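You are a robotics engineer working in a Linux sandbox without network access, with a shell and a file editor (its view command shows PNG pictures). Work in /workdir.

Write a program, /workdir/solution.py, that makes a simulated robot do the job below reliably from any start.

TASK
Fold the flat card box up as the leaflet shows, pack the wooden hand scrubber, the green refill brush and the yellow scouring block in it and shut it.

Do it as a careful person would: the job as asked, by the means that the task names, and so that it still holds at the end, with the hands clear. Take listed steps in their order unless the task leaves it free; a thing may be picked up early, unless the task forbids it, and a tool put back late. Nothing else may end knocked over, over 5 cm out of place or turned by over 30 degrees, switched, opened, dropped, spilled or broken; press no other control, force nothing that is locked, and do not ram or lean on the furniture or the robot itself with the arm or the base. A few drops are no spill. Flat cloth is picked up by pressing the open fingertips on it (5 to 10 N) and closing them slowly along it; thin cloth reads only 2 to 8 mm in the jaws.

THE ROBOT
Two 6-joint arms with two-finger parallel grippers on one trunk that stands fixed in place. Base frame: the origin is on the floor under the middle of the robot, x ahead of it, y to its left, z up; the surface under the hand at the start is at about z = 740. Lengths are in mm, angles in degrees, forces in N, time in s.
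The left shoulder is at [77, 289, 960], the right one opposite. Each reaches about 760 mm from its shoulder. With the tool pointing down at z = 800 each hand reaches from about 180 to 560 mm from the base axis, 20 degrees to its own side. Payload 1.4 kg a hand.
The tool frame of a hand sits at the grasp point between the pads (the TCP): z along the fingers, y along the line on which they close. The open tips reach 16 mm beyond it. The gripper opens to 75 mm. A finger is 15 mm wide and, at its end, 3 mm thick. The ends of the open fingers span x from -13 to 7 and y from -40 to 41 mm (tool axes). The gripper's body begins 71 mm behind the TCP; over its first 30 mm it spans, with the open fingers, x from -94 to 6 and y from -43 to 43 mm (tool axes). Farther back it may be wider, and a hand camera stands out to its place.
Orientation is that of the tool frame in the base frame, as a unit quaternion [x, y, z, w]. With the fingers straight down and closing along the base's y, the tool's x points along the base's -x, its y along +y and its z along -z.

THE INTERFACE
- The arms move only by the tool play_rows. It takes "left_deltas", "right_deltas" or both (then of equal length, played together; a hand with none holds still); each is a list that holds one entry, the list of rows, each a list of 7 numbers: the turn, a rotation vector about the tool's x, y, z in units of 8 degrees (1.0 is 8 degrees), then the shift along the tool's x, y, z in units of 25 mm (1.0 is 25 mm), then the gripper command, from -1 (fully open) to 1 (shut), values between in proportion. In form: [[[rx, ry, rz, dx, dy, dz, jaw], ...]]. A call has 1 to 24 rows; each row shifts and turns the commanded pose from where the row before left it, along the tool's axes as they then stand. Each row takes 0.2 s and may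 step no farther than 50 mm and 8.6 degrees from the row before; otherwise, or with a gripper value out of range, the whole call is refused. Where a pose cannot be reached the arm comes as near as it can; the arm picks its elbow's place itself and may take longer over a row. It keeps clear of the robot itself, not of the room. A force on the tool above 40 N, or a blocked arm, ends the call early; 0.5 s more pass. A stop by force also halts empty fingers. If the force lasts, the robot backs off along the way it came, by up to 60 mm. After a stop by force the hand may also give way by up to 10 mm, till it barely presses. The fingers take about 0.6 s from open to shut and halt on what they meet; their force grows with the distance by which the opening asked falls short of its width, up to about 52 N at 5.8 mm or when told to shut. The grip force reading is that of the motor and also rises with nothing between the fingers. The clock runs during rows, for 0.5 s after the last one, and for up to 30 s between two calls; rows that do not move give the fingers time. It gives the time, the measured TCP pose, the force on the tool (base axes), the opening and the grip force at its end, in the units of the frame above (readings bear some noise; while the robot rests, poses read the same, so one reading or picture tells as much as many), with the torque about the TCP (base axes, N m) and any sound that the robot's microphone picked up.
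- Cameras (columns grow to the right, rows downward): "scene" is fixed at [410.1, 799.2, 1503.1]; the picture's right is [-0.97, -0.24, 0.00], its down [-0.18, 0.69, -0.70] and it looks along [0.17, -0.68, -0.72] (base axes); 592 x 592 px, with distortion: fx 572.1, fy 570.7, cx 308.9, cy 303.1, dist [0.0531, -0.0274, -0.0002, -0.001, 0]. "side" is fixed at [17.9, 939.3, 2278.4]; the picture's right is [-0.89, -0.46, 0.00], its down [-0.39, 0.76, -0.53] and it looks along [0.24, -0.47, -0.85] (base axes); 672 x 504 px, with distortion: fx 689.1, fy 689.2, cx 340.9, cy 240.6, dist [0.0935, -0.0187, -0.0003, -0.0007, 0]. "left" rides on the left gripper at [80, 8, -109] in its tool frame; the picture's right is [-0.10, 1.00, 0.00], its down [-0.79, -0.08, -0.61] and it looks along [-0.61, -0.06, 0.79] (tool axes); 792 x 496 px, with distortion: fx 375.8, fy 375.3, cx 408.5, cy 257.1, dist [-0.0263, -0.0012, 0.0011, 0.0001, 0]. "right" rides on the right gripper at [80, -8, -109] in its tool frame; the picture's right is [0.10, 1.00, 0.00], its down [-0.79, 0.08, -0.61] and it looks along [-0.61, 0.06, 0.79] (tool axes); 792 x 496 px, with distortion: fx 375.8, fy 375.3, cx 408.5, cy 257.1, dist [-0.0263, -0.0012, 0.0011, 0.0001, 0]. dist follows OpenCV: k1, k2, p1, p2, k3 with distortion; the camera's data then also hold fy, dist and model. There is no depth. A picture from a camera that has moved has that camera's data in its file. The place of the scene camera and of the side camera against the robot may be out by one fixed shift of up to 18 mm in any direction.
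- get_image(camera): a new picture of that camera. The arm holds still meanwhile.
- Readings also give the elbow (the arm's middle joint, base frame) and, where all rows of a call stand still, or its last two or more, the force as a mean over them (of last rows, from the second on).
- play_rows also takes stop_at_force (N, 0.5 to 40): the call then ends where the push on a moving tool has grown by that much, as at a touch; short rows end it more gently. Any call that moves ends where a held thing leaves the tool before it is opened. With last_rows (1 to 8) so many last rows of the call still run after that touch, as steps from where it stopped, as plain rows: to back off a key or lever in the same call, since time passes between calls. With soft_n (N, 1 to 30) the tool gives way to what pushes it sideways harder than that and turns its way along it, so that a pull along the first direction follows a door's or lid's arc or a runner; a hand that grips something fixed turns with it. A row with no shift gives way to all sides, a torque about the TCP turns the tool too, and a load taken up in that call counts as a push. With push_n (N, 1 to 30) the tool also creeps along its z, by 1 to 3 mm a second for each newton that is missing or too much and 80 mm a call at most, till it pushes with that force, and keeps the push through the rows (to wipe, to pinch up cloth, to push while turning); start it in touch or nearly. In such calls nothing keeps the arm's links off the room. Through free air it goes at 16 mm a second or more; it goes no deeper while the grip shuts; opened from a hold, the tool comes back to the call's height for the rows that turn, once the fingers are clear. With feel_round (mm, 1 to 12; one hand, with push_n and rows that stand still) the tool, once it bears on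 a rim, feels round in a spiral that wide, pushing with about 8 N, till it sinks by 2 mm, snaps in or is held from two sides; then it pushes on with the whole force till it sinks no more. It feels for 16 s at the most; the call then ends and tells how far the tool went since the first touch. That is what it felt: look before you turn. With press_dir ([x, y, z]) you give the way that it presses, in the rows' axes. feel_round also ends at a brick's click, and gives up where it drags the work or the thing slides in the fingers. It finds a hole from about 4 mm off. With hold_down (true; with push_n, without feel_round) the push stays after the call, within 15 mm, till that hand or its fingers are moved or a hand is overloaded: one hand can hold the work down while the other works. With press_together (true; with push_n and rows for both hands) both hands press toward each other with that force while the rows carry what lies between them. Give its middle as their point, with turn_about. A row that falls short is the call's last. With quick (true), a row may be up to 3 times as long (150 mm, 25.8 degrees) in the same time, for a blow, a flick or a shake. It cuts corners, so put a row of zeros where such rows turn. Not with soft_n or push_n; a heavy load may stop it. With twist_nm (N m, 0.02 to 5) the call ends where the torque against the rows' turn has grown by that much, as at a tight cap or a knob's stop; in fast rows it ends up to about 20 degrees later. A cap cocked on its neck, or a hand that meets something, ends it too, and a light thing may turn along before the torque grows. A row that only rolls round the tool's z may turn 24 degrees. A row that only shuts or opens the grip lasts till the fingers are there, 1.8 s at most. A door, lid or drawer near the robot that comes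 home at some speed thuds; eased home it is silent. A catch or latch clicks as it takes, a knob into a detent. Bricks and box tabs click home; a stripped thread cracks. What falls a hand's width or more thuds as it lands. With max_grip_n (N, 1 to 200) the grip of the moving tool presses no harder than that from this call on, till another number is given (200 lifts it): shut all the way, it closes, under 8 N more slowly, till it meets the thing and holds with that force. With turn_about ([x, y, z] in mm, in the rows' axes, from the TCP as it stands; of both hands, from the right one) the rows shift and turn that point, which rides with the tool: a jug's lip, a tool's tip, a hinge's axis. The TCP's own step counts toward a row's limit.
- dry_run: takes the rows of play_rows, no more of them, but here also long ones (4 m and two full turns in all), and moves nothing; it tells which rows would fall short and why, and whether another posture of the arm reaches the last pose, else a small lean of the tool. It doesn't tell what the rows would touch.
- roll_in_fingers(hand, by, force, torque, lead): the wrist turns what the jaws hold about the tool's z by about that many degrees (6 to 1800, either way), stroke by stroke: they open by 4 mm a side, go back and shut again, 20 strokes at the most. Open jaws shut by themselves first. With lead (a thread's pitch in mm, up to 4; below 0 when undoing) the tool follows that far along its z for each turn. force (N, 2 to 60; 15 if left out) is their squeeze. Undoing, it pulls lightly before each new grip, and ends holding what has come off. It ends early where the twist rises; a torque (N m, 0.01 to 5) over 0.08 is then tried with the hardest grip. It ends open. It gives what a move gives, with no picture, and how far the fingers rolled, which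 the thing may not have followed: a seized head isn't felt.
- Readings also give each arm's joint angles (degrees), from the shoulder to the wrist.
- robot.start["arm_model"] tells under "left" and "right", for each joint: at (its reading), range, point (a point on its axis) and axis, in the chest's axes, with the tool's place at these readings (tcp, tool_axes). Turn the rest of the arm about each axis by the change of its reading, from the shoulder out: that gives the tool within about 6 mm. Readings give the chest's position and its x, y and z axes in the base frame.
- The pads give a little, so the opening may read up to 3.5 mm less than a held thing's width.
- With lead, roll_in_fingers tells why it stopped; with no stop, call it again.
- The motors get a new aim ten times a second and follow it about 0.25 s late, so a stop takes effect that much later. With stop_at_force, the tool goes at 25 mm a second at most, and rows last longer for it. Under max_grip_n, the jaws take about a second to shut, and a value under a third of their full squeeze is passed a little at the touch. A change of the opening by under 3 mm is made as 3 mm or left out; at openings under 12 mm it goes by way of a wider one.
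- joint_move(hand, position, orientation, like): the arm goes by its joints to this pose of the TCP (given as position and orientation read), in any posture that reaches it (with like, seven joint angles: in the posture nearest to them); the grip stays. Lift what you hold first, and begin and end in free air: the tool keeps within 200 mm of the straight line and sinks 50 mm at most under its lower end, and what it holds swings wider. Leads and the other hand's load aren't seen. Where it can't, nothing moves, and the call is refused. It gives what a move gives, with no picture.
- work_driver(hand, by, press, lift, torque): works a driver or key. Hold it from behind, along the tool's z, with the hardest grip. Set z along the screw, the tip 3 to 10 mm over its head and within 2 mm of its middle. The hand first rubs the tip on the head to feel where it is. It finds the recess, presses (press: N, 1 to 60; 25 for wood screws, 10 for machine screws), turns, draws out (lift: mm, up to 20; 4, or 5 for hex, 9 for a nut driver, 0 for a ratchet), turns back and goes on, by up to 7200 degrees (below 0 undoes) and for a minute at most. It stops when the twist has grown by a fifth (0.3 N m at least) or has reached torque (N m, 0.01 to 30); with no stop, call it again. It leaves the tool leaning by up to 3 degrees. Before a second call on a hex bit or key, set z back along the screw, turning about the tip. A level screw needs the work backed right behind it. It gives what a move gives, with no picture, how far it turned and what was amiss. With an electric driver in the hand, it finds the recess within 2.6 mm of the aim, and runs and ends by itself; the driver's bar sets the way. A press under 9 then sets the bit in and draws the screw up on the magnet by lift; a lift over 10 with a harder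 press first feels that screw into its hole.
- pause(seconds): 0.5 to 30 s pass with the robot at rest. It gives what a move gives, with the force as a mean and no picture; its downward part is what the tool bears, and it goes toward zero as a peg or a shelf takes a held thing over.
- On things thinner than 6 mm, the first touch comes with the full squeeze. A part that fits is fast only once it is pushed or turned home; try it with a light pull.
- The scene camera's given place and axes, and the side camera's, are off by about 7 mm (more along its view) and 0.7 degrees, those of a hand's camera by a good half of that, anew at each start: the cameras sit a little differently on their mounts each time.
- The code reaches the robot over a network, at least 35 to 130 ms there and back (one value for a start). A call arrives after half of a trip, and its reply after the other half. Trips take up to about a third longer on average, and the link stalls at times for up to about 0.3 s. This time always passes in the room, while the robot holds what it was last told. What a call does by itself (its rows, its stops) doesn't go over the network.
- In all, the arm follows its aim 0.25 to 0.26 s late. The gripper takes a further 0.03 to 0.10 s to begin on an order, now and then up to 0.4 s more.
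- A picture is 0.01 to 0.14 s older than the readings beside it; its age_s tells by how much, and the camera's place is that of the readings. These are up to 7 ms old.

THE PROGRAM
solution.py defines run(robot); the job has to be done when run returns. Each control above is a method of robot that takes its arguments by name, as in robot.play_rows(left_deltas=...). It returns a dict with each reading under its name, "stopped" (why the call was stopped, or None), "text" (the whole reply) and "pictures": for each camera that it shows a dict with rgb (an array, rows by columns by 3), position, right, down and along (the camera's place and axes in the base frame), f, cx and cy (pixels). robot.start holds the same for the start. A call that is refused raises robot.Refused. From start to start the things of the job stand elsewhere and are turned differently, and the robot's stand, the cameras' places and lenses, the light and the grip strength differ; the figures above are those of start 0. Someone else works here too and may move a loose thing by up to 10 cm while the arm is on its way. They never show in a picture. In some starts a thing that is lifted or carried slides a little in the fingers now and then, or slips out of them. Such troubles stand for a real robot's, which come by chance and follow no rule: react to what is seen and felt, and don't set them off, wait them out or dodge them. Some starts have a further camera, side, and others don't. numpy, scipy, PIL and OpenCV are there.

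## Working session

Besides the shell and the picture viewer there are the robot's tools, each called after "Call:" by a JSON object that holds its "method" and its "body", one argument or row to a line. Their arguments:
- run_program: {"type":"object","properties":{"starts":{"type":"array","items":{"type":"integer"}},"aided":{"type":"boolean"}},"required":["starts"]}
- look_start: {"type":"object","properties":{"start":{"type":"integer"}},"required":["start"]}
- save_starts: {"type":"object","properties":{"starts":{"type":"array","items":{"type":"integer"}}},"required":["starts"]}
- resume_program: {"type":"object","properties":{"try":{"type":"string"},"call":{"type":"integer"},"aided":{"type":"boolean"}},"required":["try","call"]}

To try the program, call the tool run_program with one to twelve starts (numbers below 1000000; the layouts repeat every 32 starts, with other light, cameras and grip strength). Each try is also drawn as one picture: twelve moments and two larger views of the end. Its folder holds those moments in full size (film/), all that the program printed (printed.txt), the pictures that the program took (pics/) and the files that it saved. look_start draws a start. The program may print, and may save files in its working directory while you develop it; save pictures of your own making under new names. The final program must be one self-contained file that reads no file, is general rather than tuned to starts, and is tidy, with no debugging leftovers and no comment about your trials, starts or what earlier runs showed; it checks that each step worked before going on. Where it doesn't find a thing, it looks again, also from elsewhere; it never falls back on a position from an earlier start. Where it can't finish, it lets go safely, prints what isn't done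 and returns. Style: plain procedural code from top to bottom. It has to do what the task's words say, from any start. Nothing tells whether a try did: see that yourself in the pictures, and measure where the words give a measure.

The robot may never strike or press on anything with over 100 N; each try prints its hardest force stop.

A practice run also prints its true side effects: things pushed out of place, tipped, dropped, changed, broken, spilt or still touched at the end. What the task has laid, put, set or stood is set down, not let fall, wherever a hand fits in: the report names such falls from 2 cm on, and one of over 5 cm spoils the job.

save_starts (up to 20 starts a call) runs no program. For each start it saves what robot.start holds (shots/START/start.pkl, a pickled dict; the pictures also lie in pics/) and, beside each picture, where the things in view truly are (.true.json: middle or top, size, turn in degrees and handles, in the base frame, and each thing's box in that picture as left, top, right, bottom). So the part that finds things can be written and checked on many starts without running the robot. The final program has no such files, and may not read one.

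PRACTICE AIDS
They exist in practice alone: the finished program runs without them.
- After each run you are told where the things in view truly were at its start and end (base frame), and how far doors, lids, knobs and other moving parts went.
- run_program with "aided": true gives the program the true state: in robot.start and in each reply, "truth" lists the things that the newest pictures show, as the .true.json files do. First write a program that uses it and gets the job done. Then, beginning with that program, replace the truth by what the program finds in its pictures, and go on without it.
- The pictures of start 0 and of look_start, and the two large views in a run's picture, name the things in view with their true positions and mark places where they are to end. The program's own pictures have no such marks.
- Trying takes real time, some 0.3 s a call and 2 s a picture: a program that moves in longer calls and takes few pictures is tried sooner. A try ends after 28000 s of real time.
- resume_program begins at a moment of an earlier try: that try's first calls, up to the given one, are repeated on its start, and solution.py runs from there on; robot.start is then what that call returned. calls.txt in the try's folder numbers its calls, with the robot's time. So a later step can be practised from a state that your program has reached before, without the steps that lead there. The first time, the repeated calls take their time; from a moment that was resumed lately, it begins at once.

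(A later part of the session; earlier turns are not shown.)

View /tmp/a.png

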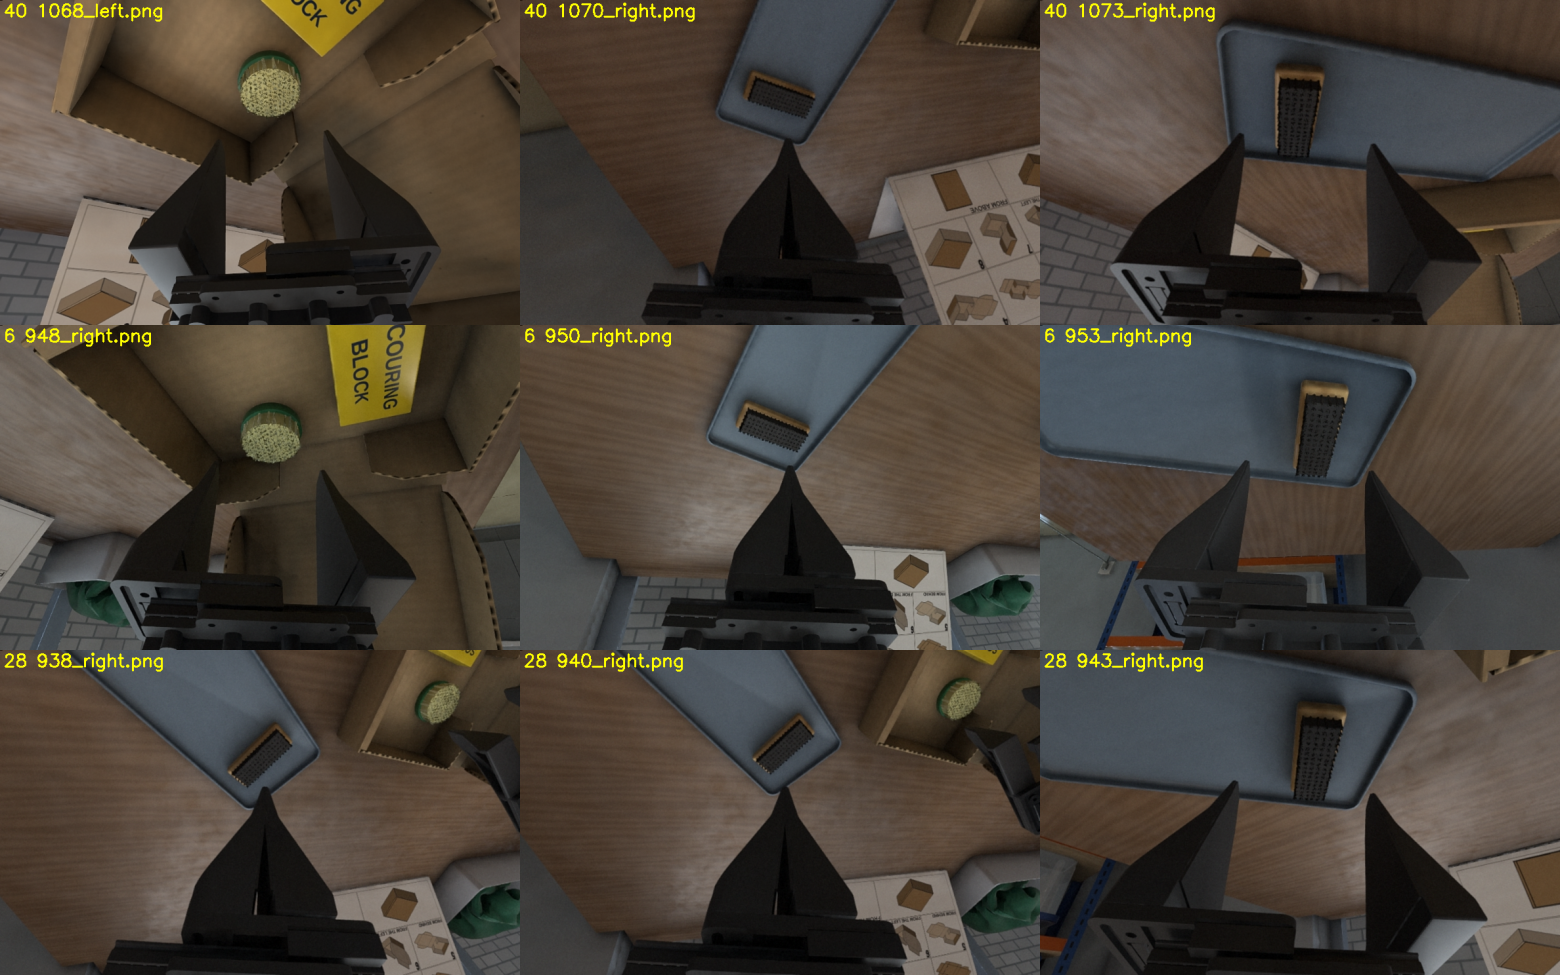

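```bash
cd /workdir; cd dev; cat parts.txt; wc -l *.py | tail -40; cat b.sh
```

```text
a_geom.py b_move.py c_model.py g_see.py h_start.py i_items.py j_look.py d_fold.py e_pack.py f_shut.py k_main.py
   133 e_pack.py
     6 ed.py
    81 f_shut.py
     9 final.py
   210 g_see.py
   171 h_start.py
    72 harness.py
    80 i_items.py
    59 j_look.py
   111 k_main.py
    16 m17.py
    18 m17b.py
    16 m17c.py
     9 m2.py
    23 m3.py
    36 maps.py
    33 mk0.py
    14 mksum.py
    30 mock.py
    38 mock2.py
    10 off.py
    15 realviews.py
    14 sheet.py
     8 sub.py
    12 t1.py
    15 t2.py
    11 t3.py
    19 t4.py
     9 t5.py
     6 t6.py
    16 t7.py
    16 t8.py
    12 t9.py
    28 vlib.py
    11 vs.py
    16 x1.py
    18 x2.py
    13 x3.py
    13 x4.py
  2702 total
#!/bin/bash
# b.sh [STOP] [RUN STEP]   (env SHOWS=0 to skip the debug pictures)
cd /workdir/dev; r=None; [ -n "$2" ] && r="('$2', $3)"
{ cat $(cat parts.txt) harness.py; echo "STOP, RESUME, SHOWS = ${1:-None}, $r, ${SHOWS:-1}"; [ -n "$EXTRA" ] && cat $EXTRA; } > ../solution.py; python3 -m py_compile ../solution.py; python3 -m pyflakes ../solution.py 2>/dev/null
```

```bash
cd /workdir/dev; cat a_geom.py b_move.py
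```

```text
import cv2
import numpy as np
from scipy.ndimage import binary_closing, binary_fill_holes, binary_opening, distance_transform_edt, map_coordinates
from scipy.optimize import least_squares
from scipy.spatial.distance import cdist
from scipy.spatial.transform import Rotation

HANDS = ('left', 'right')
SIDE = {'left': 1, 'right': -1}
OTHER = {'left': 'right', 'right': 'left'}
TABLE = 740.
S = {}  # what is known so far: the robot, each hand, the box


class Setback(Exception):
    """A step did not work."""


# ---------------------------------------------------------------- poses (4 x 4, any batch shape)

def vec(*parts):
    return np.stack(np.broadcast_arrays(*[np.asarray(p, float) for p in parts]), -1)


def shift(t):
    t = np.asarray(t, float)
    T = np.zeros(t.shape[:-1] + (4, 4)) + np.eye(4)
    T[..., :3, 3] = t
    return T


def turn(v):
    """Rotation by a rotation vector in degrees."""
    v = np.radians(v)
    T = shift(0 * v)
    T[..., :3, :3] = Rotation.from_rotvec(v.reshape(-1, 3)).as_matrix().reshape(v.shape + (3,))
    return T


def turn_of(T):
    return np.degrees(Rotation.from_matrix(T[:3, :3]).as_rotvec())


def axis_turn(i, j, angle):
    a = np.radians(angle)
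    T = np.zeros(np.shape(a) + (4, 4)) + np.eye(4)
    T[..., i, i] = T[..., j, j] = np.cos(a)
    T[..., j, i] = np.sin(a)
    T[..., i, j] = -np.sin(a)
    return T


def rx(angle):
    return axis_turn(1, 2, angle)


def ry(angle):
    return axis_turn(2, 0, angle)


def rz(angle):
    return axis_turn(0, 1, angle)


def inv(T):
    return np.linalg.inv(T)


def apply(T, X):
    """Carries the points X (n x 3, or one) by T."""
    X = np.asarray(X, float)
    t = T[..., :3, 3] if X.ndim == 1 else T[..., None, :3, 3]
    return X @ np.swapaxes(T[..., :3, :3], -1, -2) + t


def between(A, B, t):
    t = np.asarray(t, float)[..., None]
    return shift(t * (B - A)[:3, 3]) @ A @ turn(t * turn_of(inv(A) @ B))


def nudge(x, about):
    return shift(x[:3] + about) @ turn(x[3:6]) @ shift(-about)


def norm(v):
    return np.linalg.norm(v, axis=-1)


def cosd(a):
    return np.cos(np.radians(a))


def sind(a):
    return np.sin(np.radians(a))


def atand(y, x):
    return np.degrees(np.arctan2(y, x))


def wrap(a):
    return (a + 180) % 360 - 180


def first(items):
    return items[0]


def second(items):
    return items[1]


def join(*groups):
    return [np.concatenate(parts) for parts in zip(*groups)]


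def leaning(P):
    """Tool orientations from rows of (lean toward x, lean toward y, roll): where the wrist goes."""
    return turn(vec(-P[..., 1], P[..., 0], 0)) @ rz(P[..., 2]) @ DOWN


def backed(T, distance):
    return T @ shift([0, 0, -distance])


DOWN = ry(180)


# ---------------------------------------------------------------- the arm

LIMITS = np.array([[-148, 173], [-88, 118], [25, 175], [-88, 88], [2, 178], [-118, 118]], float)
UPPER, FORE, WRIST, TOOL = 264., np.array([245., 0, 60]), 74., np.array([44., 0, 166.25])
FRICTION = np.array([.42, 1.3, .9, .85, .85, .65])  # degrees of lag at which a joint starts to move
STIFFNESS = np.radians([80, 80, 80, 10, 10, 10]) * 1000  # N mm a degree
FLEX = .1  # share of a load's deflection that the links add to the motors'
TIP = np.array([1.3, 0, 15.5])  # between the fingertips, tool frame


def shoulder(h):
    return np.array([60., 300 * SIDE[h], 960])


def links(h, q):
    """Frames of the six joints and of the TCP."""
    s, q = SIDE[h], np.moveaxis(np.asarray(q, float), -1, 0)
    F = [shift(shoulder(h)) @ rz(-s * q[0])]
    F.append(F[-1] @ shift([20, 0, 0]) @ ry(q[1]))
    F.append(F[-1] @ shift([0, 0, UPPER]) @ ry(q[2] - 90))
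    F.append(F[-1] @ shift(FORE) @ ry(q[3] - 90))
    F.append(F[-1] @ shift([0, 0, -WRIST]) @ rx(s * (q[4] - 90)))
    F.append(F[-1] @ rz(s * q[5]))
    return F + [F[-1] @ DOWN @ shift(TOOL)]


def fk(h, q):
    return links(h, q)[6]


def jacobian(h, q, point):
    """Shift (mm) and turn of a point of the tool for each radian of each joint."""
    F, s = links(h, q), SIDE[h]
    axes = [f[..., :3, i] * k for f, i, k in zip(F, (2, 1, 1, 1, 0, 2), (-s, 1, 1, 1, s, s))]
    shifts = [np.cross(axis, apply(F[6], point) - f[..., :3, 3]) for f, axis in zip(F, axes)]
    return np.concatenate([np.stack(shifts, -1), np.stack(axes, -1)], -2)


def ik(h, T):
    s, w = SIDE[h], apply(T, -TOOL) - shoulder(h)
    heading = atand(w[..., 1], w[..., 0])
    L = rz(-heading) @ T
    roll = np.degrees(np.arcsin(np.clip(L[..., 1, 2], -1, 1)))
    pitch = atand(-L[..., 0, 2], -L[..., 2, 2])
    out = norm(w[..., :2]) - 20 + WRIST * sind(pitch)
    up = w[..., 2] + WRIST * cosd(pitch)
    d, fore = np.hypot(out, up), norm(FORE)
    q2 = atand(out, up) - np.degrees(np.arccos(np.clip((UPPER**2 + d * d - fore**2) / (2 * UPPER * d), -1, 1)))
    elbow = np.degrees(np.arccos(np.clip((UPPER**2 + fore**2 - d * d) / (2 * UPPER * fore), -1, 1)))
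    q3 = 180 + atand(FORE[2], FORE[0]) - elbow - np.maximum(d - UPPER - fore, 0)
    M = rx(-roll) @ ry(-pitch) @ L @ DOWN
    return vec(-s * heading, q2, q3, pitch + 180 - q2 - q3, 90 + s * roll, s * atand(M[..., 1, 0], M[..., 0, 0]))


def margin(q):
    return np.minimum(q - LIMITS[:, 0], LIMITS[:, 1] - q).min(-1)


def true_pose(h, q=None, cal=None):
    """Where the TCP really is. cal holds the joints' offsets and the shifts of shoulder and tool."""
    cal = S[h]['cal'] if cal is None else cal
    q = S[h]['q'] - FLEX * S[h]['load'] if q is None else q
    return shift(cal[6:9]) @ fk(h, q + cal[:6]) @ shift(cal[9:])


def joints(h, T):
    cal = S[h]['cal']
    return ik(h, shift(-cal[6:9]) @ T @ shift(-cal[9:])) - cal[:6]


# ---------------------------------------------------------------- moving

def read_pose(h):
    T = shift(S['reply'][h + '_position'])
    T[:3, :3] = Rotation.from_quat(S['reply'][h + '_orientation']).as_matrix()
    return T


def listen(reply):
    S['clicks'] += str(reply.get('heard')).count('click')


def read(reply):
    """Takes in a reply; the pose reading refines the rounded joint angles."""
    S['reply'] = reply
    listen(reply)
    for h in HANDS:
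        q = np.delete(reply[h + '_joint angles'], 2)
        T, T0 = read_pose(h), fk(h, q)
        miss = np.r_[(T - T0)[:3, 3], np.radians(turn_of(T @ inv(T0)))]
        weight = np.repeat([10, 1000], 3)
        A = np.vstack([np.radians(jacobian(h, q, np.zeros(3))) * weight[:, None], np.eye(6) * 30])
        S[h]['q'] = q + np.linalg.lstsq(A, np.r_[miss * weight, np.zeros(6)], rcond=None)[0]


def relax(h):
    """Commands the pose in which the arm stands: after a stop its last command is unknown."""
    hand, reply = S[h], S['reply']
    hand['command'], hand['load'] = hand['q'].copy(), np.zeros(6)
    try:
        read(S['robot'].joint_move(hand=h, position=list(reply[h + '_position']),
                                   orientation=list(reply[h + '_orientation']), like=list(reply[h + '_joint angles'])))
    except S['robot'].Refused:
        debug('REFUSED')
        read(S['robot'].pause(seconds=.5))


def send(h, commands, gaps=None, retries=3, **options):
    """Plays joint commands, one a row (more where the step is long), with the openings in mm. A stop ends the
    push of both arms, so it is taken up again: by this arm only if that was not what held it up."""
    hand, rows, path = S[h], [], [S[h]['command']]
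    for i, q in enumerate(commands):
        q = np.clip(q, LIMITS[:, 0] + [1, 1, -9, 1, 1, 1], LIMITS[:, 1] - 1)
        step = inv(fk(h, path[-1])) @ fk(h, q)
        n = int(max(norm(step[:3, 3]) / 42, norm(turn_of(step)) / 7.5)) + 1
        path += list(np.linspace(path[-1], q, n + 1)[1:])
        if gaps is not None:
            hand['gap'] = float(gaps[min(i, len(gaps) - 1)])
        T = fk(h, path[-n - 1:])
        for step in inv(T[:-1]) @ T[1:]:
            rows.append(np.r_[turn_of(step) / 8, step[:3, 3] / 25, 1 - hand['gap'] / 37.5].tolist())
    for i in range(0, len(rows), 24):
        hand['command'] = path[min(i + 24, len(rows))]
        read(S['robot'].play_rows(**{h + '_deltas': [rows[i:i + 24]]}, **options))
        debug_reply()
        stopped, text = S['reply']['stopped'] or '', S['reply']['text']
        if stopped or 'out of reach' in text:
            harmless = 'held thing' in stopped or OTHER[h] + ' hand' in stopped if stopped else 'from this posture' in text
            for arm in (OTHER[h], h):
                wanted, load, share = S[arm]['command'], S[arm]['load'], .8 if arm + ' hand): the force' in stopped else 1
                relax(arm)
                if retries and (harmless or arm != h):
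                    send(arm, [wanted - (1 - share) * load] * 2, retries=retries - 1)
                    S[arm]['load'] = share * load
            if not (harmless and retries):
                raise Setback(f'the {h} arm was held up')


def load_for(h, q, force, point=TIP):
    """The joints' deflection with which a point of the tool pushes with this force."""
    return (np.asarray(force, float)[..., None] * jacobian(h, q, point)[..., :3, :]).sum(-2) / STIFFNESS


def follow(h, path, gaps=None, load=0., tail=2):
    """Runs through joint positions, with the lag of friction and of a load added in advance."""
    hand, commands = S[h], []
    last = hand['q'] - FLEX * hand['load']
    drag = np.clip((hand['command'] - hand['q'] - hand['load']) / FRICTION, -1, 1)
    loads = np.broadcast_to(load, np.shape(path))
    for q, load in zip(path, loads):
        drag = np.clip(drag + (q - last) / .15 + (load - hand['load']) / FRICTION, -1, 1)
        commands.append(q + FRICTION * drag + (1 + FLEX) * load)
        last, hand['load'] = q, load
    send(h, commands + commands[-1:] * tail, gaps)


def settle(h, q):
    """Takes out what is left of the lag, in free air."""
    hand = S[h]
    for _ in range(4):
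        if norm(apply(fk(h, q), TIP) - apply(fk(h, hand['q']), TIP)) < 1.2:
            break
        miss, lag = q - hand['q'], hand['command'] - hand['q']
        command = np.where(lag * np.sign(miss) > .75 * FRICTION, hand['command'] + .9 * miss,
                           q + .85 * FRICTION * np.sign(miss))
        send(h, [np.where(np.abs(miss) < .08, hand['command'], command)] * 2)


def line(h, T, step=15):
    A = true_pose(h)
    swing = np.abs(joints(h, T) - joints(h, A))
    n = int(max(norm((T - A)[:3, 3]) / step, norm(turn_of(inv(A) @ T)) / 6, *swing[:4] / 3)) + 1
    return joints(h, between(A, T, np.arange(1, n + 1) / n))


def go(h, T, step=15, gap=None, force=(0, 0, 0), point=TIP, exact=False):
    """Moves along a straight line; a force builds up on the way, an earlier one fades."""
    path = line(h, T, step)
    load = np.linspace(S[h]['load'], load_for(h, path[-1], force, point), len(path) + 1)[1:]
    follow(h, path, None if gap is None else [gap], load)
    if exact:
        settle(h, path[-1])


def slack(h, q):
    """The force at the fingertips that each joint's friction stands for."""
    return np.linalg.pinv(np.swapaxes(jacobian(h, q, TIP), -1, -2))[..., :3, :] * STIFFNESS * FRICTION


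def split_load(h, q, load, point):
    """A load as a force at this point of the tool, and what that leaves over."""
    force = np.linalg.lstsq(load_for(h, q, np.eye(3), point).T, load, rcond=None)[0]
    return force, np.clip(load - load_for(h, q, force, point), -2, 2)


def lag(h, q, point):
    """How far a point of the tool is from where these joint angles would put it."""
    miss = apply(fk(h, q), point) - apply(fk(h, S[h]['q'] - FLEX * S[h]['load']), point)
    if norm(miss) > 30:
        raise Setback(f'the {h} hand is far off its path')
    return miss


def push(h, poses, ways, force, gaps=None, most=12., point=TIP, beside=(0, 0, 0)):
    """Moves through poses while pushing along these ways, and with a set force beside that. Gives the force that the
    lag at the end calls for."""
    path = joints(h, poses)
    loads, steady = load_for(h, path, ways, point), load_for(h, path, beside, point)
    follow(h, path, gaps, force * loads + steady, tail=1)
    give = ways[-1] @ jacobian(h, path[-1], point)[:3] @ np.radians(loads[-1])
    force = np.clip(force + .8 * lag(h, path[-1], point) @ ways[-1] / give, 0, most)
    follow(h, path[-1:], None, force * loads[-1] + steady[-1], tail=1)
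    return force


def servo(h, poses, gaps=None, most=12., down=99., gain=.8, point=TIP):
    """Moves through poses against a load, which is learnt from the lag and kept under most (N), downward
    under down."""
    path = joints(h, poses)
    force, rest = split_load(h, S[h]['q'], S[h]['load'], point)
    follow(h, path, gaps, load_for(h, path, force, point) + rest, tail=1)
    lag(h, path[-1], point)
    force, rest = split_load(h, path[-1], (1 + gain * FLEX) * S[h]['load'] + gain * (path[-1] - S[h]['q']), point)
    force[2] = max(force[2], -down)
    follow(h, path[-1:], None, load_for(h, path[-1], force * min(1, most / (norm(force) + 1e-6)), point) + rest, tail=1)
    debug(' [%.0fN %.1f]' % (norm(force), opening(h)), end='')


def set_gap(h, gap, grip=200):
    send(h, [S[h]['command']] * 5, [gap], max_grip_n=grip)


def opening(h):
    return S['reply'][h + '_finger_gap']
```

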